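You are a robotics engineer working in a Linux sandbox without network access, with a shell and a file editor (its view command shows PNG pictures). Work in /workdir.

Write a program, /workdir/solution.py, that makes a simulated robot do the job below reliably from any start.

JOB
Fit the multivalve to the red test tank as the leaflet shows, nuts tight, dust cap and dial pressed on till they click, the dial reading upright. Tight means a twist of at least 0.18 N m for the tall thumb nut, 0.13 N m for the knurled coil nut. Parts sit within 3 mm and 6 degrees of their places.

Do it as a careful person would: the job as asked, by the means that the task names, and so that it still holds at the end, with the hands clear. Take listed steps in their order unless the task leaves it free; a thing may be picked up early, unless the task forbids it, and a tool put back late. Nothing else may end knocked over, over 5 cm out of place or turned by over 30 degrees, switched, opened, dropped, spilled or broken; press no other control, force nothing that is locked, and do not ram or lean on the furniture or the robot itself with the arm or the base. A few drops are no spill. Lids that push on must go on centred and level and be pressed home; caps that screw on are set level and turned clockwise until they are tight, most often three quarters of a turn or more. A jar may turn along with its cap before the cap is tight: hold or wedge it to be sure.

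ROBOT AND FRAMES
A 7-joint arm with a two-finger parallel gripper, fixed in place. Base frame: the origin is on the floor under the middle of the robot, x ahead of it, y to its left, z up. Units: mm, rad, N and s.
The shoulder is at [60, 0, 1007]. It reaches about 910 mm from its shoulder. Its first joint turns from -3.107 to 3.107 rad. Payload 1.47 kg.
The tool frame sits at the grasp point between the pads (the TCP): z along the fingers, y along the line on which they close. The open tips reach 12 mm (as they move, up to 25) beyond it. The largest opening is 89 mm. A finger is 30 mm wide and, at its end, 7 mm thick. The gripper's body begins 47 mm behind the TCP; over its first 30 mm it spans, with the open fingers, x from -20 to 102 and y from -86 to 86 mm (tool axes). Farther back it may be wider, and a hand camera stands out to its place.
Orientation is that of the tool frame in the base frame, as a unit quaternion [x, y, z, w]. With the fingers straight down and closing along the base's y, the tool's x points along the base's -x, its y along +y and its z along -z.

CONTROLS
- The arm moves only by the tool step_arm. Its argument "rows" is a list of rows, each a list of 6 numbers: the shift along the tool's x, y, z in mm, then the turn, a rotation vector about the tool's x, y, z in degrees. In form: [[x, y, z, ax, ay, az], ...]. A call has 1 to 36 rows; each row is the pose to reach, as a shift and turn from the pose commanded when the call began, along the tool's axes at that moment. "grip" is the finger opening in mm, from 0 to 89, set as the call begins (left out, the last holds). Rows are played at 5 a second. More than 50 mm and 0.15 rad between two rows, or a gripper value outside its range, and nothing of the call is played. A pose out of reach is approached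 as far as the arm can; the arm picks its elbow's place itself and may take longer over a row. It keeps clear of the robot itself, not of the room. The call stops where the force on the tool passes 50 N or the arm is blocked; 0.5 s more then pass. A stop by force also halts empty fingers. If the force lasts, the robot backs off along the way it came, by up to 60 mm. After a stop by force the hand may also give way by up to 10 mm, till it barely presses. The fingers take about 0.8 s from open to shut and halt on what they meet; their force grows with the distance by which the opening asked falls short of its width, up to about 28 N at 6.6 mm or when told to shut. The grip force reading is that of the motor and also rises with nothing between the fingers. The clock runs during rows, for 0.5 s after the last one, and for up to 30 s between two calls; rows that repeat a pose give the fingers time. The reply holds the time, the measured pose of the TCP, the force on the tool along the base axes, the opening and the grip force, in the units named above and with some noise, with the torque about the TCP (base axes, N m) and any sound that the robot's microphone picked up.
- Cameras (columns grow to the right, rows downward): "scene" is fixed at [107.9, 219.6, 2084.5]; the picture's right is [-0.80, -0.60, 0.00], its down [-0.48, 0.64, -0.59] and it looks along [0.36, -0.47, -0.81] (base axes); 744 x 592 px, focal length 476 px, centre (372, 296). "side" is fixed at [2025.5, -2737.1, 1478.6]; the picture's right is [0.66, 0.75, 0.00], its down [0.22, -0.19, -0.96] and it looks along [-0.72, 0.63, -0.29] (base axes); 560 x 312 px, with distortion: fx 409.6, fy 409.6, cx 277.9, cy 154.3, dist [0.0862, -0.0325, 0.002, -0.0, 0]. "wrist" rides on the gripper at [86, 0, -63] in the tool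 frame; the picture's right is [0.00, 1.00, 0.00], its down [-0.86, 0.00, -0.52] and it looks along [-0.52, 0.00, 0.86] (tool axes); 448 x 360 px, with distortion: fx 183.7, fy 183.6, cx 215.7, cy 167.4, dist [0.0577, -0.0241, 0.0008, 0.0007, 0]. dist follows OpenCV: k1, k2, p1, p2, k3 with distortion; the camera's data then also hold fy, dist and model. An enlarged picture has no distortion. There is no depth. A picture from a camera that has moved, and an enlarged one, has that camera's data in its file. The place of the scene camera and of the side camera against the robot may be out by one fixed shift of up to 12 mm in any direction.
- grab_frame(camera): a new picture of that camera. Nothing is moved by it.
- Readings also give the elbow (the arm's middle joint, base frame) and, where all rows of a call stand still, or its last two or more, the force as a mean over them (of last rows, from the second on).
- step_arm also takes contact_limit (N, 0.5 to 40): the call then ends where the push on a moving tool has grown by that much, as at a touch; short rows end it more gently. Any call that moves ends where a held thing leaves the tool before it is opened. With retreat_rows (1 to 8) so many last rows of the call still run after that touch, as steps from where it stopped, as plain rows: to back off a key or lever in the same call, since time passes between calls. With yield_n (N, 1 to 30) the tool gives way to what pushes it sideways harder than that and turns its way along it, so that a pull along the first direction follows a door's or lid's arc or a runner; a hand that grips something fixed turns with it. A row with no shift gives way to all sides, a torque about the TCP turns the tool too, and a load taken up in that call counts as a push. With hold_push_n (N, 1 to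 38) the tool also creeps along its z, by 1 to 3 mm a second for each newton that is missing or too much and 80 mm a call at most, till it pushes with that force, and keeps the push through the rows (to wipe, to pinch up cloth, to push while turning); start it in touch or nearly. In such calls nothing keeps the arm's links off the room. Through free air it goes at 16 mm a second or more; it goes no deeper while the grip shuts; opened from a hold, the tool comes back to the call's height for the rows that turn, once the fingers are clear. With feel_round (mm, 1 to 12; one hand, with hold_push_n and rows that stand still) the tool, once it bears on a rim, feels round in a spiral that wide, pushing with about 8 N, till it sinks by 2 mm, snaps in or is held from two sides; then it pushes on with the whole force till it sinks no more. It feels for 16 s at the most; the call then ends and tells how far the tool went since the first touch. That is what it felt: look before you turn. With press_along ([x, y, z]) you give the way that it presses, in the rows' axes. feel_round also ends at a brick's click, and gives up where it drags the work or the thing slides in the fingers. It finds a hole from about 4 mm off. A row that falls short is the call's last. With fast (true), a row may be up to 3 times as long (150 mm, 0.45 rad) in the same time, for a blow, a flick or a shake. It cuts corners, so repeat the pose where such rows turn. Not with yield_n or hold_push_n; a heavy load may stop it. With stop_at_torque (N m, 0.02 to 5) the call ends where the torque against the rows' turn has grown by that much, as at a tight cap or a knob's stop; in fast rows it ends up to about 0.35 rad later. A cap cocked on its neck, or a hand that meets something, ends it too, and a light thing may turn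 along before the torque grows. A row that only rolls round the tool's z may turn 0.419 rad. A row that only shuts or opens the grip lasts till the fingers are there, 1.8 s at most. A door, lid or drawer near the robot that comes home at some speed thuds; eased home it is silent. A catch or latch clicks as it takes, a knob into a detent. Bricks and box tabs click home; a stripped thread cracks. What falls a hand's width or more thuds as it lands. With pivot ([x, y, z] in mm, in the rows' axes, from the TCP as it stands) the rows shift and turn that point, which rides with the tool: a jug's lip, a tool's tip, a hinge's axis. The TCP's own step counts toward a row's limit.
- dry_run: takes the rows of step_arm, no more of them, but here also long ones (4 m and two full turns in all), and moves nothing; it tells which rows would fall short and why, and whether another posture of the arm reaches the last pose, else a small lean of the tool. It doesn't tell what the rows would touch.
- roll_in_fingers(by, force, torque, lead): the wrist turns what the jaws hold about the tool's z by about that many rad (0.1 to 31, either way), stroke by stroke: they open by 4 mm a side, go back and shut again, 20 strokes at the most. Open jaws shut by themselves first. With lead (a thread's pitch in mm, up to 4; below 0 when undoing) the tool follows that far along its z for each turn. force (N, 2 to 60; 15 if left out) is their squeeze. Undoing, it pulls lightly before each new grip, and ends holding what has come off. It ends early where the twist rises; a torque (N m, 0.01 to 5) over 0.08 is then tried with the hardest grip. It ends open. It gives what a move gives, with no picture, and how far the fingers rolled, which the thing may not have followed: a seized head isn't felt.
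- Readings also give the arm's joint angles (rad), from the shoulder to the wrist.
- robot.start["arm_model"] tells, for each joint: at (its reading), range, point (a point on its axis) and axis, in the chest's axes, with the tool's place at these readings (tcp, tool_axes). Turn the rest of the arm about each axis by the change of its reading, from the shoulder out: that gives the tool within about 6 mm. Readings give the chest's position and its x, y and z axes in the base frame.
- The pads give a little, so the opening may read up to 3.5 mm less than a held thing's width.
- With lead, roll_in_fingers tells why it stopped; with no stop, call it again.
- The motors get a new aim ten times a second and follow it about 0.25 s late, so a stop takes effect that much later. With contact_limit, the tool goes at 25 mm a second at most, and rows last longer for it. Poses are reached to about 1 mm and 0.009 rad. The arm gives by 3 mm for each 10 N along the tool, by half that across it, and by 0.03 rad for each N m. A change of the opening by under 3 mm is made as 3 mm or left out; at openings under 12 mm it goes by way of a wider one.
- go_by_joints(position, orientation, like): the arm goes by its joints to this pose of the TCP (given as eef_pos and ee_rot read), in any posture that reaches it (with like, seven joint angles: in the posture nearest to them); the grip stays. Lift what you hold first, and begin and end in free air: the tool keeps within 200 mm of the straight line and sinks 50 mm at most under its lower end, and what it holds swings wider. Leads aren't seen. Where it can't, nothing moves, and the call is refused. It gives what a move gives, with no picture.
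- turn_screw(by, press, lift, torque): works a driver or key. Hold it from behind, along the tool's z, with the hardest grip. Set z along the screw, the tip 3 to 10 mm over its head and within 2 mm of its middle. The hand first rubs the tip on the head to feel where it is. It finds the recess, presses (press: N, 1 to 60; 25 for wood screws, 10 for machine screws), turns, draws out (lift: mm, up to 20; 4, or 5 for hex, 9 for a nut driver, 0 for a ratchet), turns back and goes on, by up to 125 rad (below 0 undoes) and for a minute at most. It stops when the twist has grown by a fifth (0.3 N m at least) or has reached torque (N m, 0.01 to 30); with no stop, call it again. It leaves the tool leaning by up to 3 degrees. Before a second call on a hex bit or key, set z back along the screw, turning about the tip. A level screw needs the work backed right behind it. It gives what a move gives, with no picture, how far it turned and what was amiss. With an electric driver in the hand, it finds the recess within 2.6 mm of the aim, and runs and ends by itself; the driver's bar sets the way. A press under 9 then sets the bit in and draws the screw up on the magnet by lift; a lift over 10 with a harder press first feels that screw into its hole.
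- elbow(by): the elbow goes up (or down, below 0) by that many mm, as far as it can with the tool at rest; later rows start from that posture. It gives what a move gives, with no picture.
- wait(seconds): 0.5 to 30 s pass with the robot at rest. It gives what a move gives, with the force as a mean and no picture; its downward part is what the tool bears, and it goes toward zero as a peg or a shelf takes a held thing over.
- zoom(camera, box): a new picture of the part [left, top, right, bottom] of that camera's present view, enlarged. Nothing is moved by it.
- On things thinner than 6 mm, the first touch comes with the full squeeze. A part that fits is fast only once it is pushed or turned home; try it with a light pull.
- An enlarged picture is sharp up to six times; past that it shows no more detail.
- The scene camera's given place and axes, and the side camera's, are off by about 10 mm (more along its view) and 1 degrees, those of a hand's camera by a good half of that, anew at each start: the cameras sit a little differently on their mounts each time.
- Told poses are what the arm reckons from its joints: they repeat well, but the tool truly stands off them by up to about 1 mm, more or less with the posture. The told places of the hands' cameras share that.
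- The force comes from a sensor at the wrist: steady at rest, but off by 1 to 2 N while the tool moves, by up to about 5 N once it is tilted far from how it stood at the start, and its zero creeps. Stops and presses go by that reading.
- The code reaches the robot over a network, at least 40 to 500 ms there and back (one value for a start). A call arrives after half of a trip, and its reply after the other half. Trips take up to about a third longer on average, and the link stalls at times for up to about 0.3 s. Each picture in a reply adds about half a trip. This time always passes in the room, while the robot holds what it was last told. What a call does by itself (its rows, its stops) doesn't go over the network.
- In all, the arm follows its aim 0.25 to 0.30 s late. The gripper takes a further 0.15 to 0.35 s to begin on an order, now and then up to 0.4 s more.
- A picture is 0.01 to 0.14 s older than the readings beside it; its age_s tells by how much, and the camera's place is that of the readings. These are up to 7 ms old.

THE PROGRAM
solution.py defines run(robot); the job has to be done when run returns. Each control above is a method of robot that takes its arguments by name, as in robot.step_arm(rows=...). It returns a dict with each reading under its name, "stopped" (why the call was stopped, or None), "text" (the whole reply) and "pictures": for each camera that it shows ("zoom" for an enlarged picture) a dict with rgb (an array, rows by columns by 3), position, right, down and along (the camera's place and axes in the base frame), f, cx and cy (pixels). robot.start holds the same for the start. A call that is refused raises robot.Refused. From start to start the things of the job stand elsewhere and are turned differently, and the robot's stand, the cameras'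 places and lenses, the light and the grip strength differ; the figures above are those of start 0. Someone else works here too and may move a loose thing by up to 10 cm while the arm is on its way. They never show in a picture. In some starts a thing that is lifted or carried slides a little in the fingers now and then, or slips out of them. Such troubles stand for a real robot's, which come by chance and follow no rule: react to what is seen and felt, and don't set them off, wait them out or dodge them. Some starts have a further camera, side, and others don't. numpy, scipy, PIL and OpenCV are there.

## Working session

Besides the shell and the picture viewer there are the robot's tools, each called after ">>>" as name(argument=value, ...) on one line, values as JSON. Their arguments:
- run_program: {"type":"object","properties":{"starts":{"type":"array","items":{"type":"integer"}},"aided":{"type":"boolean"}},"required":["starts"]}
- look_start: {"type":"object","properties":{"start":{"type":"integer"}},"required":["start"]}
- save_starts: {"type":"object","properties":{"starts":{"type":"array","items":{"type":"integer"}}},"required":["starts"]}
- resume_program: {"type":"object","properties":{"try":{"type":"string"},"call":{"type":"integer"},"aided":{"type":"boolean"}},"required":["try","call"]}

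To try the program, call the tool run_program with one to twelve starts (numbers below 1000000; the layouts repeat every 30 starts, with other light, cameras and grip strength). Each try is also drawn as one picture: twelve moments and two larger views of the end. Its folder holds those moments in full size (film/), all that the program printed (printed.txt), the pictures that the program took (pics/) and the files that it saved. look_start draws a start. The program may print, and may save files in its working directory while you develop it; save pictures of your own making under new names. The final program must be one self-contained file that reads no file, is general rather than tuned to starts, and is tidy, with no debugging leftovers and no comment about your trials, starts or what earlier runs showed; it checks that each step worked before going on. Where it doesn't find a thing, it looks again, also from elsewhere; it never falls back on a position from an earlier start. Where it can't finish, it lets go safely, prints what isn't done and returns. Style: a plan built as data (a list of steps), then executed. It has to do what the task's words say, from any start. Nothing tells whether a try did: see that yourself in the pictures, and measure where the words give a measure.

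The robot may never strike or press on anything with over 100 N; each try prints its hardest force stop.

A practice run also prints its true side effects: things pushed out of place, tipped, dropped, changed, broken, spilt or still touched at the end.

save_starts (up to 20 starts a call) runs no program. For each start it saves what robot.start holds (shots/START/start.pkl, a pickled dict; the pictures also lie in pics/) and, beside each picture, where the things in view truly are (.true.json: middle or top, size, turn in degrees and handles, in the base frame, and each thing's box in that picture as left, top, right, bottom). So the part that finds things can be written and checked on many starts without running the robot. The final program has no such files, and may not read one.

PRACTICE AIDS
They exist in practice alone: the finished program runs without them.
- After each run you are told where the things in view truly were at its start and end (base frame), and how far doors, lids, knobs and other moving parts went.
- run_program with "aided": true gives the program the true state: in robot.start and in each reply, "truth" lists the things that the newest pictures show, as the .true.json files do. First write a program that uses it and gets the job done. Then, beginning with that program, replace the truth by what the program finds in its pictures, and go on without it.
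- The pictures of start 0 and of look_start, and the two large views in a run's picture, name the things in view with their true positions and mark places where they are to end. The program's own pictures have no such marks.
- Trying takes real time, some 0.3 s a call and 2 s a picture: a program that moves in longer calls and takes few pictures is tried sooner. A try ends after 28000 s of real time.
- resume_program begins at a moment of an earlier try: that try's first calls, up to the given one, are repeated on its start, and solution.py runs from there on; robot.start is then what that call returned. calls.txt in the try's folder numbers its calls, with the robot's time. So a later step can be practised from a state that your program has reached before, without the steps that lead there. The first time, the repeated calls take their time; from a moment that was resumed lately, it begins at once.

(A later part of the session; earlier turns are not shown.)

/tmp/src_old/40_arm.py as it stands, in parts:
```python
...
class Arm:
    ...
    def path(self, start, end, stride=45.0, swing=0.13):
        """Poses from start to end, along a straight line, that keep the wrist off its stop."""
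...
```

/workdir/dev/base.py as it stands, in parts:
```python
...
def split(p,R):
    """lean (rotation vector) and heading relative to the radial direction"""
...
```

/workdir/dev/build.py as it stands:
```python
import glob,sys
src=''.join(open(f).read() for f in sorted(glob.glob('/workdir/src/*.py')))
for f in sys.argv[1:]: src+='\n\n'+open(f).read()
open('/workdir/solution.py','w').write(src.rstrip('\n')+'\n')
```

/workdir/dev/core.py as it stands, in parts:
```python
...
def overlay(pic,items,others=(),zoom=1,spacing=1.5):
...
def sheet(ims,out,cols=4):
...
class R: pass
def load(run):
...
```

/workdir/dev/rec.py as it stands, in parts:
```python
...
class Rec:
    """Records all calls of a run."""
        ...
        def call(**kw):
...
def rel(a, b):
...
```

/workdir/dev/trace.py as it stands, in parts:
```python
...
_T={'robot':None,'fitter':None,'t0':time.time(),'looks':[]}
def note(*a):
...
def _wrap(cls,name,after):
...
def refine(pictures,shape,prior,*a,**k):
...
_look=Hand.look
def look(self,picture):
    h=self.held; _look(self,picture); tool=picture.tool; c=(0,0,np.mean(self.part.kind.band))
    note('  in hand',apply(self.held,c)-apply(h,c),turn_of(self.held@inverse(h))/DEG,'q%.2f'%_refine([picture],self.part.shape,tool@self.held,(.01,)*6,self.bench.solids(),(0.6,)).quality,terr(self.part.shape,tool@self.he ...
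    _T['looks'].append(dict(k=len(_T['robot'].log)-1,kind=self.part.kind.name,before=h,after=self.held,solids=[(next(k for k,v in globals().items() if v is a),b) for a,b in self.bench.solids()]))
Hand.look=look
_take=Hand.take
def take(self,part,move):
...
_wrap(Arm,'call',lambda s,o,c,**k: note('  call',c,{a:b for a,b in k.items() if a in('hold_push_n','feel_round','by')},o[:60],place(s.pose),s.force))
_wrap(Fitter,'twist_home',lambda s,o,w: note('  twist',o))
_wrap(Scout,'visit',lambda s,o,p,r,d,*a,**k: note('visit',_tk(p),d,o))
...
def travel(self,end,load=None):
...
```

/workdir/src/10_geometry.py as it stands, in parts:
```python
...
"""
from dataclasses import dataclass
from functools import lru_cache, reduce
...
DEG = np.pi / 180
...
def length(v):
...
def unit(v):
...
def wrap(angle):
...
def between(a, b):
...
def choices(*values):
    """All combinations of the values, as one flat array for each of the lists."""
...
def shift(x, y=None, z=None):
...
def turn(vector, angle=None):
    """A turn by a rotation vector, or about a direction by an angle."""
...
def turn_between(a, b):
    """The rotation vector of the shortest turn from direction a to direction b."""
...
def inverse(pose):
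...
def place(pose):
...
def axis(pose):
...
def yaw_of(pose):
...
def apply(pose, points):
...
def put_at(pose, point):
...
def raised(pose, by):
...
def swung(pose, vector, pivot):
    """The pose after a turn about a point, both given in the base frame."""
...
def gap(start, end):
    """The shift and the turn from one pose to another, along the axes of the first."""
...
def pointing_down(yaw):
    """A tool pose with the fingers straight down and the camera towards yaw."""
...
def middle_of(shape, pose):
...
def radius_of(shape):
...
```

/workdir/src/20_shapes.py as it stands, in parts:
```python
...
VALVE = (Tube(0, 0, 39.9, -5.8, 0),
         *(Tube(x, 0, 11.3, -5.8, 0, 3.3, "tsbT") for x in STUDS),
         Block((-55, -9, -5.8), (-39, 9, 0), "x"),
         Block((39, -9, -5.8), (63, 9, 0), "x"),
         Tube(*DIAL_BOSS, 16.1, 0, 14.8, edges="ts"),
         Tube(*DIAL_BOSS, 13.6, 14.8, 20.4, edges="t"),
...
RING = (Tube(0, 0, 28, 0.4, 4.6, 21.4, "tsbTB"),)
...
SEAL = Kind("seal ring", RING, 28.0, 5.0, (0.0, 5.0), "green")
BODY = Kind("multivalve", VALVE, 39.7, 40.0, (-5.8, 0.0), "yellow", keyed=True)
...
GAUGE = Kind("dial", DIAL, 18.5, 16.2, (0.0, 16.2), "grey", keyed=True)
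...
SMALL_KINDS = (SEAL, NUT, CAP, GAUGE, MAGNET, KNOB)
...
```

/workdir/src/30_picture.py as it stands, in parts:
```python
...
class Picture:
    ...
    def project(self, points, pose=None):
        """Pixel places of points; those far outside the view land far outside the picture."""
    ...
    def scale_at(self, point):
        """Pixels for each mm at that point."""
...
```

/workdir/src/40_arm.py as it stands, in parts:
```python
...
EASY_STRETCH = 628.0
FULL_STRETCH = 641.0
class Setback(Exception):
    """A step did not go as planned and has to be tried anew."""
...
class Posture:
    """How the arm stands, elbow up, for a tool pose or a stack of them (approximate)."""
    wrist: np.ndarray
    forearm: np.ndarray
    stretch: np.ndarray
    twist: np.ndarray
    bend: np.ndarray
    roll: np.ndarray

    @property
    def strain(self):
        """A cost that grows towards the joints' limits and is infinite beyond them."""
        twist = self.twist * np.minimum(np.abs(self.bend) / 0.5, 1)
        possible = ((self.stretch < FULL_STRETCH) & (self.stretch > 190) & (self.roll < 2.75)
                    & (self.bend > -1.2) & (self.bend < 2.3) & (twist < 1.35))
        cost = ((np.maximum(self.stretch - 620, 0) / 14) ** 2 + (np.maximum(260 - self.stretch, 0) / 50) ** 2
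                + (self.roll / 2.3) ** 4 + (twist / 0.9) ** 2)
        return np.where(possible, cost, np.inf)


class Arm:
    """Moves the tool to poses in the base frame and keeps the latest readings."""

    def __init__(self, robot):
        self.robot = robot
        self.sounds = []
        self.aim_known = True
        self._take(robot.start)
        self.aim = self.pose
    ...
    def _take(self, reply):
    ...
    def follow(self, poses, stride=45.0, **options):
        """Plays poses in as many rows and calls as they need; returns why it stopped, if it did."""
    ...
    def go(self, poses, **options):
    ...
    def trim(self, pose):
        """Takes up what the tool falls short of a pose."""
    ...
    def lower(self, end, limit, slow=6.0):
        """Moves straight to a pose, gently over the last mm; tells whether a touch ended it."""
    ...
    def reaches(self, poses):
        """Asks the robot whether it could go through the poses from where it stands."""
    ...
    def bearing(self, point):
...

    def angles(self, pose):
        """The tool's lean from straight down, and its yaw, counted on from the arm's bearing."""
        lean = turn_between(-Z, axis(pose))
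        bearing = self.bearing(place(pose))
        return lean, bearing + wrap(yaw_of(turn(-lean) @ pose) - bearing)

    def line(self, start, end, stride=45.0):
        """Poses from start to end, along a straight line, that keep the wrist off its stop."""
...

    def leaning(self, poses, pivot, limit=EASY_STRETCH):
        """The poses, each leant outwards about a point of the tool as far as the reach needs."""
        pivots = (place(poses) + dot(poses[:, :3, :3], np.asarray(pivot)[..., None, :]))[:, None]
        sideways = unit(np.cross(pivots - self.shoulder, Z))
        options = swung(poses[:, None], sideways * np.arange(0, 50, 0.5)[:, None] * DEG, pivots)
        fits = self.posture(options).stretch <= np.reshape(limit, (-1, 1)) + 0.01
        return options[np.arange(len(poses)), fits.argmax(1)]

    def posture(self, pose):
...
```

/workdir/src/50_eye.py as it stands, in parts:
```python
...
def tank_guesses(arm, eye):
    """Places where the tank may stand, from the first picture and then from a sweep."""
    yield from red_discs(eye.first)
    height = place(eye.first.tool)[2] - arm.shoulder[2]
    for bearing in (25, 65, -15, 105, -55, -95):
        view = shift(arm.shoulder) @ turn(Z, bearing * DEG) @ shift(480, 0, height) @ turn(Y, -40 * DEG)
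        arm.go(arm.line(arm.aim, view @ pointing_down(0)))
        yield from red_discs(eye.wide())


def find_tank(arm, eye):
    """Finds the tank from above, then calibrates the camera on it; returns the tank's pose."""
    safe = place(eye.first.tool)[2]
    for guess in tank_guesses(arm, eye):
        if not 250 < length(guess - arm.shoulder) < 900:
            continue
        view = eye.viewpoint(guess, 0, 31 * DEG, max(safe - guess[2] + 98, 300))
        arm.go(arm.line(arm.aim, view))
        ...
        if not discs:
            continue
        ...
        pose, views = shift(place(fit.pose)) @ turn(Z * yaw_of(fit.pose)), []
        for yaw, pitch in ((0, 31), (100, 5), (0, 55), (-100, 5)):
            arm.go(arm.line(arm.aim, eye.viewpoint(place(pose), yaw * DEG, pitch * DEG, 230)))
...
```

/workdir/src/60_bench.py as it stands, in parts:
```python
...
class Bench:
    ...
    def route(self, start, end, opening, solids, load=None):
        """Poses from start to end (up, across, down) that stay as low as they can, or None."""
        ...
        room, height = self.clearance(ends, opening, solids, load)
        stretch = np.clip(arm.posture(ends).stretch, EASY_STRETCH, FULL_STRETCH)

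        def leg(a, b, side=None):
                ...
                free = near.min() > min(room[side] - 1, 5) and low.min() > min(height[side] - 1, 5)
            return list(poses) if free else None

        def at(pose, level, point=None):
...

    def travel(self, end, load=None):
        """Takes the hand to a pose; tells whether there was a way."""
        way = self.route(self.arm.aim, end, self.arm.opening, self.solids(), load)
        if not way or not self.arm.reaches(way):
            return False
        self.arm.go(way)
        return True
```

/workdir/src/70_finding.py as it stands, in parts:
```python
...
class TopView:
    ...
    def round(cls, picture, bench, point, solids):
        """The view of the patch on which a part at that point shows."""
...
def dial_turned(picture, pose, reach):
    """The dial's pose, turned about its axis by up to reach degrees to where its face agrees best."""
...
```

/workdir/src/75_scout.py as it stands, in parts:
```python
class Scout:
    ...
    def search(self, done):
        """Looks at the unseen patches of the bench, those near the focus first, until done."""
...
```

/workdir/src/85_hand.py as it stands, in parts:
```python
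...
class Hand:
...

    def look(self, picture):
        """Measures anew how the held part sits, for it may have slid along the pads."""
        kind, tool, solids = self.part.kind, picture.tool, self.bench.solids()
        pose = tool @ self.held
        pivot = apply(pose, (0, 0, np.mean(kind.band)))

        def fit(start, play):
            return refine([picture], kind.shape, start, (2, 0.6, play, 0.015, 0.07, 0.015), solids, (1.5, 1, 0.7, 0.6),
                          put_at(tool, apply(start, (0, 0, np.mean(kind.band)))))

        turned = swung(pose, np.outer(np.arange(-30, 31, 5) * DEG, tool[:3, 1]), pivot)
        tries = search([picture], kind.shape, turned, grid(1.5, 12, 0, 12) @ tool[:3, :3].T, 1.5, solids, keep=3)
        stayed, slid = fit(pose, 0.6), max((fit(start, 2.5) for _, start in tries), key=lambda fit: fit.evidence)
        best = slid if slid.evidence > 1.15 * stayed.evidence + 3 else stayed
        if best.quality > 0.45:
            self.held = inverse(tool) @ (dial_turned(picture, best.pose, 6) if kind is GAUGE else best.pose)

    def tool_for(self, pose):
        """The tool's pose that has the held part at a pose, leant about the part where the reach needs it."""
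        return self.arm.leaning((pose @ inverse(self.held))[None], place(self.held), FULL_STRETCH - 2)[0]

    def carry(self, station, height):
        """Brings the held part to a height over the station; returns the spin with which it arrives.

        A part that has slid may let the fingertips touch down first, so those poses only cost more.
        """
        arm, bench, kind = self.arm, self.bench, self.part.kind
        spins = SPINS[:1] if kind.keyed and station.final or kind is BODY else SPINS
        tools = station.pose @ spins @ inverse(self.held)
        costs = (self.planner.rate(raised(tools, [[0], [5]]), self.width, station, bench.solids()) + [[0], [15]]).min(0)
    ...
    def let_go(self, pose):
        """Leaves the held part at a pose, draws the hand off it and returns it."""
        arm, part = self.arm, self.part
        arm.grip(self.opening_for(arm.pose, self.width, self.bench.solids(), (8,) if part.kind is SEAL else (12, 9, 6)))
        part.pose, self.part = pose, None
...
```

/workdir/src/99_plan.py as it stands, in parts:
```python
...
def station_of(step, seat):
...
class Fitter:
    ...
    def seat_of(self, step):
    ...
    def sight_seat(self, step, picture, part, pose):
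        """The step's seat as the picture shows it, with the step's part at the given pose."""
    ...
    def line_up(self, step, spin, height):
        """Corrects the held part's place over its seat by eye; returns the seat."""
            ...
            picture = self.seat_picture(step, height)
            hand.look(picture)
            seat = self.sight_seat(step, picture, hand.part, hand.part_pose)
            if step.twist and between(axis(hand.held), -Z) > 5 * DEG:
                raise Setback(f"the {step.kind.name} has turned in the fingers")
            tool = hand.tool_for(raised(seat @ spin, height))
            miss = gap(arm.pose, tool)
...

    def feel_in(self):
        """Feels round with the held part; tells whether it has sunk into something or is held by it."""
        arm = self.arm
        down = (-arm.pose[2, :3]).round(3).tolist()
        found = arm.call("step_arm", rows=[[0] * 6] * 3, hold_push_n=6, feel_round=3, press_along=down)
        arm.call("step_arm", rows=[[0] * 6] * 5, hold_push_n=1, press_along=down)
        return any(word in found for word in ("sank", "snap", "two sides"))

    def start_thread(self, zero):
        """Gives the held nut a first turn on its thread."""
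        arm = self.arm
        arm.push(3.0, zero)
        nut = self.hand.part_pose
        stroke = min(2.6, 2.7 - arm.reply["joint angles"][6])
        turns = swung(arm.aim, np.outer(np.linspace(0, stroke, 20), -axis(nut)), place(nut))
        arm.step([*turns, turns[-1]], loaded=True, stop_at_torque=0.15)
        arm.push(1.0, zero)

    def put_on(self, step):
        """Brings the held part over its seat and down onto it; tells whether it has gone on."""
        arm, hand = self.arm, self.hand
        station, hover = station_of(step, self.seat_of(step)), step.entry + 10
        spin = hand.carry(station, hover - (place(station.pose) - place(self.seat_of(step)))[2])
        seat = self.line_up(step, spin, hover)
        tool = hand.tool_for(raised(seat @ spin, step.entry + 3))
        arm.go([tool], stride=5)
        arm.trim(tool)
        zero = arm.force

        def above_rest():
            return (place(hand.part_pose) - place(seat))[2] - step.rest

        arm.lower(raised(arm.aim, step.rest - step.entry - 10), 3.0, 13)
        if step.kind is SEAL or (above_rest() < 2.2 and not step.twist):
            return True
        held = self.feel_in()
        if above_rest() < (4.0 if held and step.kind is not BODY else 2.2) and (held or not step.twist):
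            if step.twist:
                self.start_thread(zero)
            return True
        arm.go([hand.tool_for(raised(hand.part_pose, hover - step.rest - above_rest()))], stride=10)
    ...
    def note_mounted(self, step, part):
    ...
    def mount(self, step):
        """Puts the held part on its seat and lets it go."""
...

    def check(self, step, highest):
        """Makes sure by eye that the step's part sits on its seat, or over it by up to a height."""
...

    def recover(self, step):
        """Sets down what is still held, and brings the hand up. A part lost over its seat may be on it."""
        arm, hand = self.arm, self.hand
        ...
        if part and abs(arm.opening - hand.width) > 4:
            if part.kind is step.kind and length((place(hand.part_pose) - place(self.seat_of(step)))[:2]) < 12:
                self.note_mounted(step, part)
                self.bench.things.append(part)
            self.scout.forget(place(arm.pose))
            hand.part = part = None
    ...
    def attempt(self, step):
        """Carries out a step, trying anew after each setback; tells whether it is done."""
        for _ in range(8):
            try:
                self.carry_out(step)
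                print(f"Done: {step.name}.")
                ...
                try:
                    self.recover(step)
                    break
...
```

```bash
cd /workdir && cat > dev/j.py <<'EOF'
import sys,glob; sys.path.insert(0,'/workdir/dev')
from core import *
run=glob.glob('/workdir/runs/'+sys.argv[1]+'*')[0]
log=pickle.load(open(run+'/log.pkl','rb')); r=R(); r.start=log[0][2]; arm=Arm(r); last=None
a=int(sys.argv[2]) if len(sys.argv)>2 else 0; b=int(sys.argv[3]) if len(sys.argv)>3 else 10**6
for k,(n,kw,rep) in enumerate(log):
    if 'joint angles' in rep:
        arm._take(rep); q=np.array(rep['joint angles'])
        if a<=k<=b and (last is None or np.abs(q-last).max()>0.35):
            P=arm.posture(arm.pose); print(k,q,'ez %d'%rep['elbow'][2],'bear %.2f lean %.0f'%(arm.bearing(place(arm.pose)),between(axis(arm.pose),-Z)/DEG),'r%d'%length((place(arm.pose)-arm.shoulder)[:2]),'| st %d tw %.2f bend %.2f roll %.2f'%(P.stretch,P.twist,P.bend,P.roll)); last=q
print(r.start['arm_model']['range'])
EOF
python3 dev/j.py 029_start5 0 200; python3 dev/j.py 029_start1 100 200
```

```text
0 [ 1.13 -0.28 -0.55  2.08 -0.15  1.31 -2.5 ] ez 1301 bear 0.51 lean 0 r409 | st 434 tw 0.00 bend 1.30 roll 2.63
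1 [ 0.49 -0.44 -0.19  2.47 -0.15  0.57  0.1 ] ez 1293 bear 0.29 lean 31 r457 | st 334 tw 0.01 bend 0.57 roll 0.01
4 [ 0.45 -0.3  -0.19  2.69 -0.18  0.21  0.13] ez 1301 bear 0.28 lean 31 r447 | st 272 tw 0.01 bend 0.21 roll 0.01
6 [ 0.7   0.11 -0.42  2.01  0.15  1.05 -1.83] ez 1293 bear 0.33 lean 5 r488 | st 451 tw 0.10 bend 1.05 roll 1.79
8 [ 0.21 -0.3   0.02  2.94 -0.1  -0.3   0.07] ez 1302 bear 0.26 lean 46 r426 | st 198 tw 0.03 bend -0.30 roll 0.02
10 [-0.09  0.12  0.38  2.   -0.15  1.05  1.83] ez 1292 bear 0.24 lean 5 r491 | st 453 tw 0.10 bend 1.05 roll 1.79
13 [ 0.03 -0.33  0.19  2.25  0.1   0.76 -0.07] ez 1301 bear 0.24 lean 26 r480 | st 391 tw 0.00 bend 0.76 roll 0.00
26 [ 0.02 -0.56  0.49  2.76  0.34  0.63  0.73] ez 1280 bear 0.46 lean 16 r357 | st 249 tw 0.09 bend 0.60 roll 1.05
31 [-0.2   0.31  0.28  2.15 -0.21  0.42  0.46] ez 1271 bear 0.08 lean 16 r553 | st 415 tw 0.02 bend 0.41 roll 0.32
36 [-0.23  0.73  0.3   1.57 -0.25  0.89  0.15] ez 1193 bear 0.00 lean 0 r617 | st 541 tw 0.00 bend 0.87 roll 0.00
44 [-0.15  0.25  0.41  2.11 -0.14  0.8   0.34] ez 1279 bear 0.24 lean 0 r494 | st 426 tw 0.00 bend 0.79 roll 0.24
54 [-0.01  0.47  0.37  1.59 -0.24  0.84  0.44] ez 1245 bear 0.29 lean 16 r654 | st 536 tw 0.01 bend 0.83 roll 0.31
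58 [ 0.09  0.97  0.34  0.89 -0.3   1.2   0.11] ez 1131 bear 0.25 lean 7 r724 | st 629 tw 0.00 bend 1.18 roll 0.01
66 [-0.19  0.15  0.48  2.13 -0.11  0.75  0.1 ] ez 1289 bear 0.28 lean 7 r511 | st 423 tw 0.01 bend 0.75 roll 0.03
80 [-0.32  0.09  0.22  2.46 -0.02  0.32 -0.3 ] ez 1294 bear -0.10 lean 16 r476 | st 338 tw 0.04 bend 0.32 roll 0.34
87 [ 0.03  0.72  0.23  1.56 -0.71  1.34 -0.68] ez 1193 bear -0.02 lean 37 r546 | st 541 tw 0.57 bend 1.28 roll 0.77
95 [-1.13  0.48  0.96  2.44 -3.    0.48  2.57] ez 1252 bear -0.06 lean 52 r493 | st 282 tw 0.11 bend -0.99 roll 0.01
103 [-1.05  0.72  1.1   2.   -0.81  0.94  0.48] ez 1212 bear -0.06 lean 0 r513 | st 440 tw 0.00 bend 0.72 roll 0.06
111 [-1.15  0.7   1.63  2.22 -0.8   1.14 -0.37] ez 1233 bear 0.32 lean 1 r439 | st 387 tw 0.01 bend 0.87 roll 0.95
124 [-1.5   0.73  1.83  2.71 -1.14  0.69 -0.18] ez 1232 bear 0.48 lean 16 r372 | st 239 tw 0.15 bend 0.32 roll 1.09
137 [-0.66  0.53  1.3   2.38 -0.78  0.77  0.23] ez 1252 bear 0.64 lean 0 r417 | st 344 tw 0.01 bend 0.58 roll 0.33
145 [-0.51  0.47  1.16  2.38 -0.71  0.69  0.66] ez 1258 bear 0.67 lean 0 r423 | st 347 tw 0.01 bend 0.54 roll 0.13
153 [-0.08  0.87  0.92  1.67 -0.45  1.58  0.5 ] ez 1171 bear 0.67 lean 37 r431 | st 519 tw 0.07 bend 1.48 roll 0.09
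161 [-0.4   0.16  1.24  2.78 -2.31  0.78  2.72] ez 1293 bear 0.70 lean 52 r395 | st 228 tw 0.78 bend -1.07 roll 0.22
169 [-1.62 -0.93  1.87  1.94 -2.12 -1.11  2.17] ez 1167 bear 0.68 lean 0 r413 | st 340 tw 0.00 bend 0.60 roll 0.10
177 [-2.05 -0.81  1.94  1.69 -2.33 -1.27  1.52] ez 1195 bear 0.36 lean 2 r435 | st 388 tw 0.04 bend 0.90 roll 0.98
181 [-1.68 -0.84  2.    1.92 -2.21 -1.03  1.7 ] ez 1184 bear 0.69 lean 1 r413 | st 339 tw 0.03 bend 0.58 roll 0.65
189 [-1.5  -0.36  1.73  2.31 -2.33 -0.66  1.32] ez 1277 bear 0.52 lean 16 r377 | st 245 tw 0.14 bend 0.34 roll 1.08
[[-3.05433, 3.05433], [-2.02458, 2.05949], [-3.05433, 3.05433], [-0.05236, 3.15905], [-3.05433, 3.05433], [-1.65806, 3.10669], [-3.05433, 3.05433]]
101 [ 2.46 -0.55 -2.17  1.91 -0.85  0.67  0.73] ez 1242 bear 0.17 lean 22 r614 | st 462 tw 0.13 bend 0.48 roll 0.27
103 [ 1.47 -0.28 -1.72  2.5  -0.64  0.39  0.15] ez 1286 bear -0.18 lean 16 r453 | st 316 tw 0.05 bend 0.31 roll 0.35
108 [ 2.06 -0.86 -2.27  1.72 -0.04  1.12  1.13] ez 1172 bear -0.16 lean 38 r520 | st 519 tw 0.58 bend 1.25 roll 0.73
116 [ 2.24 -0.4  -2.52  2.62 -0.36 -0.45  0.29] ez 1259 bear -0.10 lean 41 r492 | st 305 tw 0.74 bend -0.54 roll 0.72
117 [ 1.88 -0.28 -2.2   2.62 -0.58 -0.29  0.52] ez 1280 bear -0.10 lean 41 r492 | st 313 tw 1.04 bend -0.44 roll 1.02
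120 [ 2.74 -0.42 -2.24  2.18 -0.69  0.5   0.8 ] ez 1262 bear 0.50 lean 16 r537 | st 398 tw 0.03 bend 0.38 roll 0.33
128 [ 2.94 -0.92 -2.25  1.54 -0.78  1.07  0.85] ez 1160 bear 0.45 lean 0 r613 | st 539 tw 0.00 bend 0.89 roll 0.41
136 [ 2.84 -0.93 -2.09  1.7  -0.91  1.08  0.14] ez 1162 bear 0.51 lean 0 r582 | st 506 tw 0.00 bend 0.81 roll 0.40
140 [ 2.23 -0.55 -1.67  2.17 -0.83  0.77  0.26] ez 1254 bear 0.47 lean 16 r520 | st 397 tw 0.02 bend 0.56 roll 0.32
152 [ 2.78 -0.86 -2.09  1.79 -0.87  1.02  0.29] ez 1177 bear 0.49 lean 1 r564 | st 487 tw 0.01 bend 0.77 roll 0.25
160 [ 2.8  -0.97 -2.01  1.79 -1.01  1.09 -0.4 ] ez 1154 bear 0.57 lean 0 r561 | st 484 tw 0.00 bend 0.74 roll 1.00
173 [ 2.31 -0.58 -1.81  2.31 -1.01  0.61  0.39] ez 1245 bear 0.51 lean 16 r492 | st 356 tw 0.05 bend 0.34 roll 0.35
[[-3.05433, 3.05433], [-2.02458, 2.05949], [-3.05433, 3.05433], [-0.05236, 3.15905], [-3.05433, 3.05433], [-1.65806, 3.10669], [-3.05433, 3.05433]]
```

```bash
cd /workdir && cat > dev/lk.py <<'EOF'
import sys,glob; sys.path.insert(0,'/workdir/dev')
from core import *
run=glob.glob('/workdir/runs/'+sys.argv[1]+'*')[0]
log,arm,eye,pics=load(run); m=pickle.load(open(run+'/meta.pkl','rb')); eye.mount[:]=m['mount']; pics={p.k:p for p in pics}
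K={k.name:k for k in SMALL_KINDS+(BODY,)}; ims=[]
for L in m['looks']:
    if L['k'] in map(int,sys.argv[2:]):
        p=pics[L['k']]; sol=[(globals()[n],q) for n,q in L['solids']]; kind=K[L['kind']]
        p.rgb=(255*(p.rgb/255.)**0.7).astype(np.uint8)
        c=p.project(middle_of(kind.shape,p.tool@L['before']))*2; h=int(max(radius_of(kind.shape)*1.25*p.scale_at(place(p.tool))*2,150))
        for pose in (L['before'],L['after']):
            im=overlay(p,[(kind.shape,p.tool@pose)]+[s for s in sol if s[0] is VALVE],sol,zoom=2,spacing=1.0)
            im=cv2.getRectSubPix(im,(2*h,2*h),(float(c[0]),float(c[1]))); ims.append(cv2.resize(im,(480,480),interpolation=cv2.INTER_AREA if h>240 else cv2.INTER_CUBIC))
sheet(ims,'/tmp/a.png',4)
EOF
python3 dev/lk.py 029_start5 45 96 112 162
```

```text
(no output)
```

View /tmp/a.png

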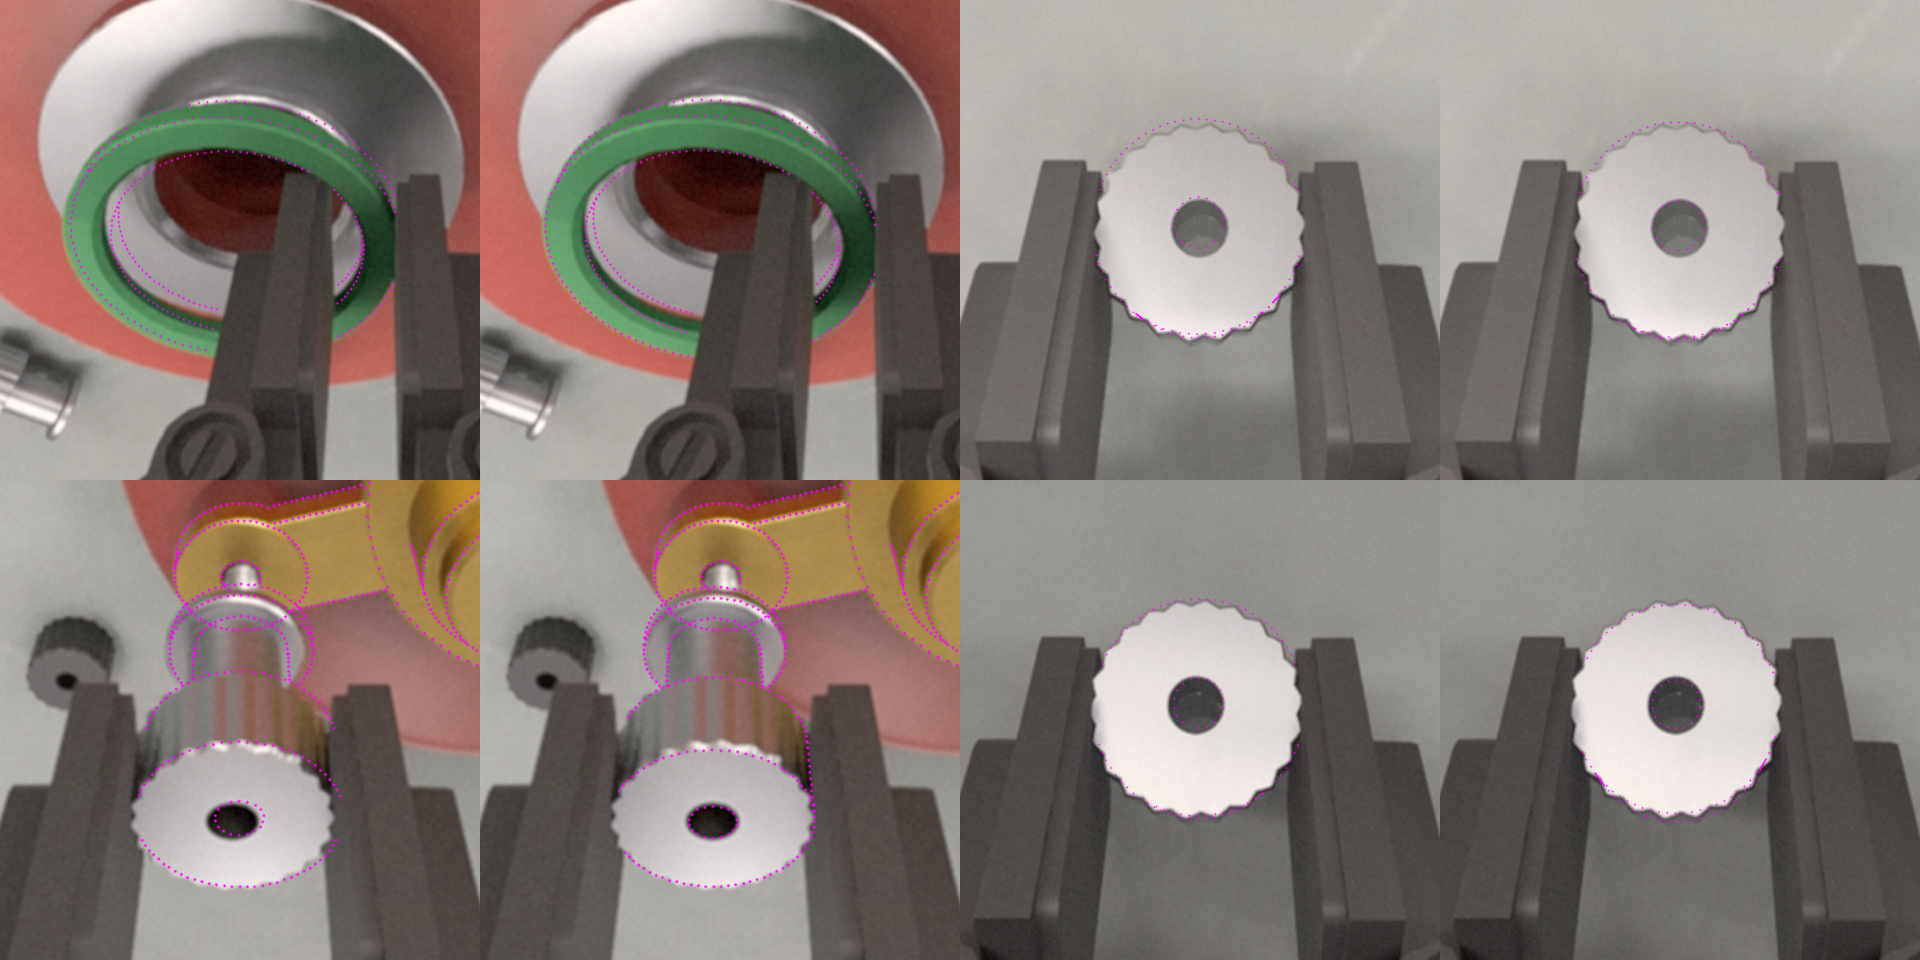

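```bash
cd /workdir && python3 - <<'EOF'
import sys; sys.path.insert(0,'dev')
from core import *
log=pickle.load(open('runs/029_start1/log.pkl','rb'))
print(log[0][2]['joint angles'])
for k,(n,kw,r) in enumerate(log):
    if 'left the tool' in r.get('text',''):
        for j in range(k-2,k+1):
            n,kw,r=log[j]
            if n=='step_arm': print(j,len(kw['rows']),'t',r['time'],r['eef_pos'],r['opening'],r['stopped'],[l for l in r['text'].split('\n') if 'heard' in l])
        print()
EOF
python3 dev/j.py 029_start1 0 60 | cut -c1-60
cat > /tmp/e.py <<'EOF'
def run(robot):
    robot=Rec(robot); arm=Arm(robot)
    def s(t): r=arm.reply; print(t,r['time'],r['eef_pos'],r['joint angles'],r['elbow'],r['stopped'])
    s('start')
    arm.call('elbow',by=200); s('elbow'); print(arm.reply['text'][:200])
    arm.call('elbow',by=200); s('elbow')
    b=arm.bearing(place(arm.pose))
    end=shift(arm.shoulder)@turn(Z,b)@shift(480,0,100)@turn(Y,-20*DEG)@pointing_down(0)
    arm.call('go_by_joints',position=place(end).tolist(),orientation=Rotation.from_matrix(end[:3,:3]).as_quat().tolist(),like=[float(b),0,0,2.0,0,0.9,0]); s('joints'); print(rel(end,arm.pose))
    arm.go(arm.line(arm.aim,shift(0,120,-40)@end)); s('side')
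    arm.call('elbow',by=200); s('elbow')
    arm.go(arm.line(arm.aim,shift(120,-120,-40)@end@turn(X,0.5))); s('side')
    arm.call('elbow',by=200); s('elbow')
    arm.call('elbow',by=20); s('elbow')
    arm.go(arm.line(arm.aim,end)); s('back')
    arm.call('go_by_joints',position=place(end).tolist(),orientation=Rotation.from_matrix(end[:3,:3]).as_quat().tolist(),like=[float(b),0,0,2.0,0,0.9,0]); s('joints'); print(rel(end,arm.pose))
EOF
python3 dev/build.py dev/rec.py /tmp/e.py
```

```text
[1.119, -0.606, -0.487, 2.208, -0.272, 1.485, -2.41]
67 16 t 124.3 [841.6, -15.2, 823.5] 88.9 None []
68 2 t 126.4 [841.1, -15.1, 824.1] 80.1 None []
69 7 t 129.4 [841.6, -15.6, 892.0] 0.0 stopped in row 7: the held thing left the tool; the commanded pose is now the measured one []

114 2 t 205.2 [572.6, -83.7, 778.2] 25.5 None []
116 27 t 210.3 [549.9, -48.6, 807.1] 0.0 stopped in row 20: the held thing left the tool; the commanded pose is now the measured one []

134 2 t 238.0 [611.9, 263.3, 779.5] 25.5 None []
136 16 t 240.9 [567.1, 285.9, 797.5] 0.0 stopped in row 9: the held thing left the tool; the commanded pose is now the measured one []

0 [ 1.12 -0.61 -0.49  2.21 -0.27  1.49 -2.41] ez 1273 bear 0
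1 [ 0.47 -0.26 -0.25  2.21 -0.12  0.67 -0.02] ez 1303 bear 0
5 [ 0.45  0.06 -0.27  2.28  0.05  0.27 -0.04] ez 1297 bear 0
7 [ 0.25  0.47 -0.09  1.45  0.13  1.24 -1.8 ] ez 1244 bear 0
9 [-1.04  0.41  1.42  2.66  0.59 -0.72 -0.72] ez 1271 bear 0
11 [ 0.96  0.79 -1.17  1.44  0.64  1.36  1.35] ez 1199 bear 
14 [ 1.37 -0.   -1.22  1.93  0.01  0.76 -0.01] ez 1300 bear 
27 [ 1.19 -0.43 -1.11  2.51 -0.64  0.64  0.14] ez 1282 bear 
32 [ 2.05 -0.54 -2.19  2.08 -0.78  0.57  0.22] ez 1242 bear 
37 [ 2.42 -0.88 -2.39  1.52 -0.67  1.02  0.48] ez 1164 bear 
[[-3.05433, 3.05433], [-2.02458, 2.05949], [-3.05433, 3.0543
```

>>> run_program(starts=[1], aided=true)

```text
start 1: the program ran to its end; ended at 19 s after 10 calls; force stops 0; side effects: none; picture: runs/030_start1/film.png
truly, at the start (base frame, mm): seal ring middle [677.0, -79.0, 753.0], turned -36.0 degrees; multivalve middle [837.0, -17.0, 799.0], turned -45.0 degrees; valve coil middle [570.0, 202.0, 754.0], turned -118.0 degrees; tall thumb nut middle [603.0, 264.0, 753.0], turned -180.0 degrees; tall thumb nut middle [571.0, -66.0, 753.0], turned 98.0 degrees; dust cap middle [785.0, -73.0, 748.0], turned 60.0 degrees; level dial middle [513.0, 48.0, 748.0], turned 108.0 degrees; knurled coil nut middle [760.0, -173.0, 747.0], turned 81.0 degrees
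truly, at the end (base frame, mm): seal ring middle [677.0, -79.0, 753.0], turned -36.0 degrees; multivalve middle [837.0, -17.0, 799.0], turned -45.0 degrees; valve coil middle [570.0, 202.0, 754.0], turned -118.0 degrees; tall thumb nut middle [603.0, 264.0, 753.0], turned -180.0 degrees; tall thumb nut middle [571.0, -66.0, 753.0], turned 98.0 degrees; dust cap middle [785.0, -73.0, 748.0], turned 60.0 degrees; level dial middle [513.0, 48.0, 748.0], turned 108.0 degrees; knurled coil nut middle [760.0, -173.0, 747.0], turned 81.0 degrees
start 0.0 [354.8, 141.5, 1072.9] [1.119, -0.606, -0.487, 2.208, -0.272, 1.485, -2.41] [26.1, -127.1, 1273.9] None
   !! 1 elbow ['out of reach, approached as far as the arm can: row 1']
elbow 1.1 [354.7, 141.5, 1072.6] [0.991, -0.572, -0.4, 2.213, -0.215, 1.468, -2.47] [12.1, -109.8, 1279.0] None
time: 1.1
eef_pos: [354.7, 141.5, 1072.6]
ee_rot: [0.0, 1.0, -0.001, 0.0]
contact_force: [-0.1, -0.1, -0.3]
ft_torque: [0.02, -0.01, 0.0]
opening: 88.9
finger_force: 0.1
joint angles: [0.991, -0.572, 
   !! 2 elbow ['out of reach, approached as far as the arm can: row 1']
elbow 2.3 [354.7, 141.5, 1072.7] [0.796, -0.539, -0.26, 2.217, -0.134, 1.45, -2.555] [-5.0, -85.9, 1285.0] None
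joints 6.1 [493.4, 207.3, 1106.8] [0.393, -0.264, 0.045, 2.028, 0.019, 1.031, -0.016] [34.9, -8.2, 1304.0] None
[ 0.17  0.7   0.38  0.1  -0.26  0.09]
side 8.4 [492.1, 327.7, 1067.3] [0.461, -0.052, 0.211, 1.925, -0.089, 0.925, 0.265] [87.1, 25.8, 1302.0] None
   !! 5 elbow ['out of reach, approached as far as the arm can: row 1']
elbow 9.5 [492.0, 327.8, 1067.3] [0.461, -0.052, 0.211, 1.925, -0.089, 0.925, 0.265] [87.1, 25.8, 1302.0] None
side 12.5 [612.7, 88.9, 1066.2] [0.089, 0.218, -0.187, 1.595, 0.654, 1.374, -0.782] [174.0, -0.0, 1282.1] None
   !! 7 elbow ['out of reach, approached as far as the arm can: row 1']
elbow 13.5 [612.8, 88.7, 1066.3] [0.089, 0.22, -0.187, 1.595, 0.654, 1.374, -0.782] [174.0, -0.0, 1282.1] None
elbow 14.6 [612.8, 88.7, 1066.3] [0.089, 0.218, -0.187, 1.595, 0.654, 1.374, -0.782] [174.0, -0.0, 1282.1] None
back 17.4 [493.2, 207.7, 1108.2] [0.365, -0.269, 0.068, 2.033, 0.035, 1.025, -0.026] [33.0, -6.0, 1303.0] None
joints 18.6 [493.2, 207.8, 1107.2] [0.421, -0.269, 0.019, 2.035, 0.017, 1.021, -0.014] [35.1, -10.0, 1303.0] None
[0.34 0.16 0.02 0.38 0.16 0.  ]
```

```bash
cd /workdir && cat > dev/ed.py <<'EOF'
def sub(path, old, new):
    s=open('/workdir/'+path).read()
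    assert s.count(old)==1, (path, s.count(old), old[:70])
    open('/workdir/'+path,'w').write(s.replace(old,new))
def block(path, start, stop, new):
    s=open('/workdir/'+path).read()
    assert s.count(start)==1, (path, s.count(start), start)
    a=s.index(start); b=s.index(stop,a+1) if stop else len(s)
    open('/workdir/'+path,'w').write(s[:a]+new+s[b:])
EOF
python3 - <<'EOF'
import sys; sys.path.insert(0,'/workdir/dev')
from ed import *
p='src/40_arm.py'
block(p,'''    @property
    def strain(self):''','class Arm:','''    @property
    def crook(self):
        """The wrist's bend in the arm's own plane; near zero the wrist would flip over."""
        return self.bend * np.cos(self.twist)

    @property
    def strain(self):
        """A cost that grows towards the joints' limits and is infinite beyond them."""
        possible = ((self.stretch < FULL_STRETCH) & (self.stretch > 190) & (self.roll < 2.75)
                    & (self.crook > 0.18) & (self.bend < 2.3))
        cost = ((np.maximum(self.stretch - 620, 0) / 14) ** 2 + (np.maximum(260 - self.stretch, 0) / 50) ** 2
                + (self.roll / 2.3) ** 4 + (self.twist / 1.1) ** 2 + (np.maximum(0.5 - self.crook, 0) / 0.25) ** 2)
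        return np.where(possible, cost, np.inf)


''')
block(p,'    def angles(self, pose):','    def leaning(self','''    def polar(self, pose):
        """A pose as bearing, radius and height from the shoulder, then the tool's lean (2) and yaw."""
        bearing = self.bearing(place(pose))
        local = turn(Z, -bearing) @ shift(-self.shoulder) @ pose
        lean = turn_between(-Z, axis(local))
        return np.r_[bearing, local[0, 3], local[2, 3], lean[:2], yaw_of(turn(-lean) @ local)]

    def from_polar(self, values):
        bearing, radius, height, lean_x, lean_y, yaw = np.transpose(values)
        return (shift(self.shoulder) @ turn(Z, bearing) @ shift(radius, 0, height)
                @ turn(np.stack([lean_x, lean_y, 0 * yaw], -1)) @ pointing_down(yaw))

    def line(self, start, end, stride=45.0):
        """Poses from start to end that swing round the shoulder and keep the wrist off its stop."""
        first, last, step = self.polar(start), self.polar(end), gap(start, end)
        if start is self.aim:
            first[5] += 2 * np.pi * np.round((-self.reply["joint angles"][6] - first[5]) / (2 * np.pi))
        if length(step[3:]) < 0.1:
            last[5] = first[5] + wrap(last[5] - first[5])
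        change = last - first
        count = int(max(1.1 * length(step[:3]) / stride, (length(change[3:5]) + abs(change[5] + change[0])) / 0.13)) + 1
        return self.from_polar(first + np.outer(np.arange(1, count + 1) / count, change))

    @property
    def awry(self):
        """Whether the elbow has wandered aside or the wrist has flipped over."""
        joints = self.reply["joint angles"]
        return abs(joints[2]) > 0.75 or joints[5] < 0

    def home(self):
        """A pose high over the bench, on the arm's present bearing."""
        return self.from_polar((self.bearing(place(self.pose)), 480.0, 100.0, 0.0, -20 * DEG, 0.0))

    def straighten(self):
        """Goes home by the joints into the plain posture, elbow up. The hand has to be high already."""
        home = self.home()
        self.call("go_by_joints", position=place(home).tolist(),
                  orientation=Rotation.from_matrix(home[:3, :3]).as_quat().tolist(),
                  like=[float(self.bearing(place(home))), -0.25, 0.0, 2.0, 0.0, 1.0, 0.0])

''')
p='src/50_eye.py'
sub(p,"""    for guess in tank_guesses(arm, eye):
""","""    arm.straighten()
    for guess in tank_guesses(arm, eye):
""")
sub(p,"((0, 31), (100, 5), (0, 55), (-100, 5))","((0, 28), (120, 0), (0, -5), (-120, 0))")
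sub(p,"""    height = place(eye.first.tool)[2] - arm.shoulder[2]
    for bearing in (25, 65, -15, 105, -55, -95):
        view = shift(arm.shoulder) @ turn(Z, bearing * DEG) @ shift(480, 0, height) @ turn(Y, -40 * DEG)
        arm.go(arm.line(arm.aim, view @ pointing_down(0)))
""","""    for bearing in (25, 65, -15, 105, -55, -95):
        arm.go(arm.line(arm.aim, arm.from_polar((bearing * DEG, 490.0, 100.0, 0.0, -40 * DEG, 0.0))))
""")
sub(p,"    safe = place(eye.first.tool)[2]\n    arm.straighten()\n","    arm.straighten()\n    safe = place(arm.pose)[2]\n")
p='src/60_bench.py'
sub(p,"""            return list(poses) if free else None
""","""            return list(poses) if free and arm.posture(poses).crook.min() > crook else None
""")
sub(p,"""        stretch = np.clip(arm.posture(ends).stretch, EASY_STRETCH, FULL_STRETCH)
""","""        posture = arm.posture(ends)
        stretch, crook = np.clip(posture.stretch, EASY_STRETCH, FULL_STRETCH), min(posture.crook.min(), 0.2) - 0.1
""")
block(p,"    def travel(self, end, load=None):",None,'''    def travel(self, end, load=None):
        """Takes the hand to a pose; tells whether there was a way."""
        arm = self.arm
        if load is None and arm.awry and (way := self.route(arm.aim, arm.home(), arm.opening, self.solids())):
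            arm.follow(way)
            if place(arm.pose)[2] > place(way[-1])[2] - 60:
                arm.straighten()
        way = self.route(arm.aim, end, arm.opening, self.solids(), load)
        if not way or not arm.reaches(way):
            return False
        arm.go(way)
        return True


''')
p='src/85_hand.py'
block(p,"    def look(self, picture):","    def tool_for(self",'''    def look(self, picture):
        """Measures anew how the held part sits in the fingers; tells whether it was made out.

        One picture leaves the distance along the line of sight open, so a part that has shifted
        is taken to have slid downwards. Nor does the tilt of a small part show from its end.
        """
        kind, tool, solids = self.part.kind, picture.tool, self.bench.solids()
        pose, grip, closing = tool @ self.held, (0, 0, np.mean(kind.band)), tool[:3, 1]
        sight, down = (unit(way - closing * (way @ closing)) for way in (apply(pose, grip) - picture.eye, -Z))
        axes = turn(turn_between(axis(tool), sight)) @ tool
        tilts = kind is BODY or abs(sight @ axis(pose)) < 0.92

        def fit(start):
            slack = np.array([1.5, 0.8, 0, 0.01, 0.03, 0.01]) * (1, 1, 1, tilts, tilts, tilts)
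            return refine([picture], kind.shape, start, slack, solids, (1.5, 1, 0.7, 0.6), put_at(axes, apply(start, grip)))

        turned = swung(pose, np.outer(np.arange(-30, 31, 5) * DEG if tilts else [0], closing), apply(pose, grip))
        slides, asides = choices(np.arange(0, 16, 1.5), (-3, -1.5, 0, 1.5, 3))
        tries = search([picture], kind.shape, turned, np.outer(slides, down) + np.outer(asides, axes[:3, 0]), 1.5, solids, 3)
        stayed, moved = fit(pose), max((fit(start) for _, start in tries), key=lambda other: other.evidence)
        best = moved if moved.evidence > 1.2 * stayed.evidence + 3 else stayed
        way, share = apply(best.pose, grip) - apply(pose, grip), down @ axes[:3, 0]
        slide = (way @ axes[:3, 0]) / share if abs(share) > 0.3 else 0.0
        best = fit(shift(sight * ((slide > 2.5) * slide * (down @ sight) - way @ sight)) @ best.pose)
        if best.quality > 0.42:
            self.held = inverse(tool) @ (dial_turned(picture, best.pose, 6) if kind is GAUGE else best.pose)
        return best.quality > 0.42

''')
p='src/99_plan.py'
sub(p,"""            hand.look(picture)
            seat = self.sight_seat(step, picture, hand.part, hand.part_pose)
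            if step.twist and between(axis(hand.held), -Z) > 5 * DEG:
                raise Setback(f"the {step.kind.name} has turned in the fingers")
""","""            if not hand.look(picture) or (step.twist and between(axis(hand.held), -Z) > 5 * DEG):
                raise Setback(f"the {step.kind.name} has turned in the fingers")
            seat = self.sight_seat(step, picture, hand.part, hand.part_pose)
""")
block(p,"    def feel_in(self):","    def check(self, step, highest):",'''    def feel_in(self):
        """Feels round with the held part; tells whether it has sunk into something or is held by it."""
        arm = self.arm
        down = (-arm.pose[2, :3]).round(3).tolist()
        found = arm.call("step_arm", rows=[[0] * 6] * 3, hold_push_n=6, feel_round=3, press_along=down)
        arm.call("step_arm", rows=[[0] * 6] * 5, hold_push_n=1, press_along=down)
        return any(word in found for word in ("sank", "snap", "two sides"))

    def thread_holds(self, zero):
        """Gives the held nut a first turn, then tries it with a light pull."""
        arm, nut = self.arm, self.hand.part_pose
        arm.step(swung(arm.aim, np.outer(np.linspace(0.1, 0.5, 5), -axis(nut)), place(nut)), loaded=True)
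        arm.step([raised(arm.pose, 4)] * 3, loaded=True)
        pull = zero[2] - arm.force[2]
        arm.step([raised(arm.aim, -3.5)] * 2, loaded=True)
        return pull > 2.5

    def goes_on(self, step, seat):
        """Lowers the held part onto the seat, feeling round if need be; tells whether it has gone on."""
        arm, hand, zero = self.arm, self.hand, self.arm.force

        def above_rest():
            return (place(hand.part_pose) - place(seat))[2] - step.rest

        arm.lower(raised(arm.aim, step.rest - step.entry - 10), 3.0, 13)
        if step.kind is SEAL or (self.thread_holds(zero) if step.twist else above_rest() < 2.2):
            return True
        held = self.feel_in() and step.kind is not BODY
        if self.thread_holds(zero) if step.twist else above_rest() < (4.0 if held else 2.2):
            return True
        arm.follow([hand.tool_for(raised(hand.part_pose, step.entry + 10 - step.rest - above_rest()))], 5, contact_limit=6)
        return above_rest() + step.rest < step.entry + 4

    def mount(self, step):
        """Puts the held part on its seat and lets it go."""
        arm, hand, part = self.arm, self.hand, self.hand.part
        station, hover = station_of(step, self.seat_of(step)), step.entry + 10
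        arm.sounds.clear()
        for _ in range(3):
            spin = hand.carry(station, hover - (place(station.pose) - place(self.seat_of(step)))[2])
            seat = self.line_up(step, spin, hover)
            tool = hand.tool_for(raised(seat @ spin, step.entry + 3))
            arm.go([tool], stride=5)
            arm.trim(tool)
            with suppress(Dropped):
                if not self.goes_on(step, seat):
                    continue
            part.kind, self.mounted[step] = None, part
            self.scout.wanted.remove(step.kind)
            hand.let_go(raised(self.seat_of(step), step.rest), step.kind)
            return
        raise Setback(f"the {step.kind.name} does not go on")

''')
sub(p,'''    def recover(self, step):
        """Sets down what is still held, and brings the hand up. A part lost over its seat may be on it."""''','''    def recover(self):
        """Sets down what is still held, and brings the hand up."""''')
sub(p,"""            if part.kind is step.kind and length((place(hand.part_pose) - place(self.seat_of(step)))[:2]) < 12:
                self.note_mounted(step, part)
                self.bench.things.append(part)
""","")
sub(p,"self.recover(step)","self.recover()")
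sub(p,"for _ in range(8):\n            try:\n                self.carry_out","for _ in range(12):\n            try:\n                self.carry_out")
sub(p,"""            part.kind, self.mounted[step] = None, part
            self.scout.wanted.remove(step.kind)
            hand.let_go(raised(self.seat_of(step), step.rest), step.kind)
""","""            part.kind, self.mounted[step] = None, part
            self.scout.wanted.remove(step.kind)
            hand.let_go(raised(self.seat_of(step), step.rest))
""")
sub('src/85_hand.py',"(8,) if part.kind is SEAL else (12, 9, 6)","(8,) if part.shape is RING else (12, 9, 6)")
sub('src/10_geometry.py',"from dataclasses import dataclass","from contextlib import suppress\nfrom dataclasses import dataclass")
p='dev/trace.py'
sub(p,"h=self.held; _look(self,picture);","h=self.held; ok=_look(self,picture);")
sub(p,"for a,b in self.bench.solids()]))\n","for a,b in self.bench.solids()]))\n    return ok\n")
sub(p,"_wrap(Fitter,'twist_home'","_wrap(Fitter,'thread_holds',lambda s,o,zero: note('  holds',o,np.array(_T['robot'].log[-2][2].get('mean force'))-zero))\n_wrap(Fitter,'twist_home'")
EOF
cat dev/t9.py; python3 dev/build.py dev/rec.py dev/trace.py && python3 -c "import solution"
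```

```text
import sys; sys.path.insert(0,'/workdir/dev')
from core import *
import time
LEAF={s:inverse(m['tank'])@m['leaflet'] for s,m,_,_,_ in datasets()} if not os.path.exists('/tmp/leaf.pkl') else pickle.load(open('/tmp/leaf.pkl','rb'))
pickle.dump(LEAF,open('/tmp/leaf.pkl','wb'))
def world(i):
    r=R(); r.start=pickle.load(open(f'/workdir/shots/{i}/start.pkl','rb')); arm=Arm(r); tank=true_tank(i)
    bench=Bench(arm,tank); bench.add(LEAFLET,tank@LEAF.get(str(i),shift(45,200,-70)@LEAFLET_LEAN))
    bench.add(VALVE,tank@shift(211.5,40,0),BODY); bench.add(VALVE_STAND,tank@shift(211.5,40,-70)); bench.add(RING_STAND,tank@shift(145,-120,-70),HOLDER)
    for o in things_of(i):
        k=NAME2KIND.get(o['name'])
        if k is SEAL: bench.add(RING,shift(*o['centre'][:2],751),SEAL)
        elif k and k is not BODY: bench.add(k.shape,true_pose(o,740),k)
    return arm,bench
if __name__=='__main__':
  for i in map(int,sys.argv[1:]):
    arm,bench=world(i); pl=Planner(arm,bench); valve=raised(bench.tank,11); out=[]; t0=time.time()
    for step in PLAN:
        ps=bench.parts([step.kind])
        if not ps: out.append('-'); continue
        part=ps[0]; goal=station_of(step,valve@shift(step.seat)); txt=step.kind.name[:6]+':'
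        for _ in range(4):
            m=next(pl.moves(part,goal),None)
            if m is None: txt+=' NONE'; break
            tool=part.pose@m.grasp; txt+='(%.0f)'%pl.costs_to_take(part).min() if _==0 else ''; txt+=' %d'%(between(axis(tool),-Z)/DEG)+('e' if abs(m.grasp[2,1])>.9 else '')
            if m.station is goal:
                txt+='G'
                if goal.threaded: txt+='%.0f/%.1f'%(place(m.grasp)[2]-tip_reach(m.width),between(axis(pl.within_reach((goal.pose@m.grasp)[None],goal))[0],-Z)/DEG)
                break
            txt+='S' if axis(m.station.pose)[2]>.9 else 'L'; part.pose=m.station.pose
        part.pose=valve@shift(step.seat); part.kind=None; out.append(txt)
    print(i,' | '.join(out),'%.0fs'%(time.time()-t0),flush=True)
```

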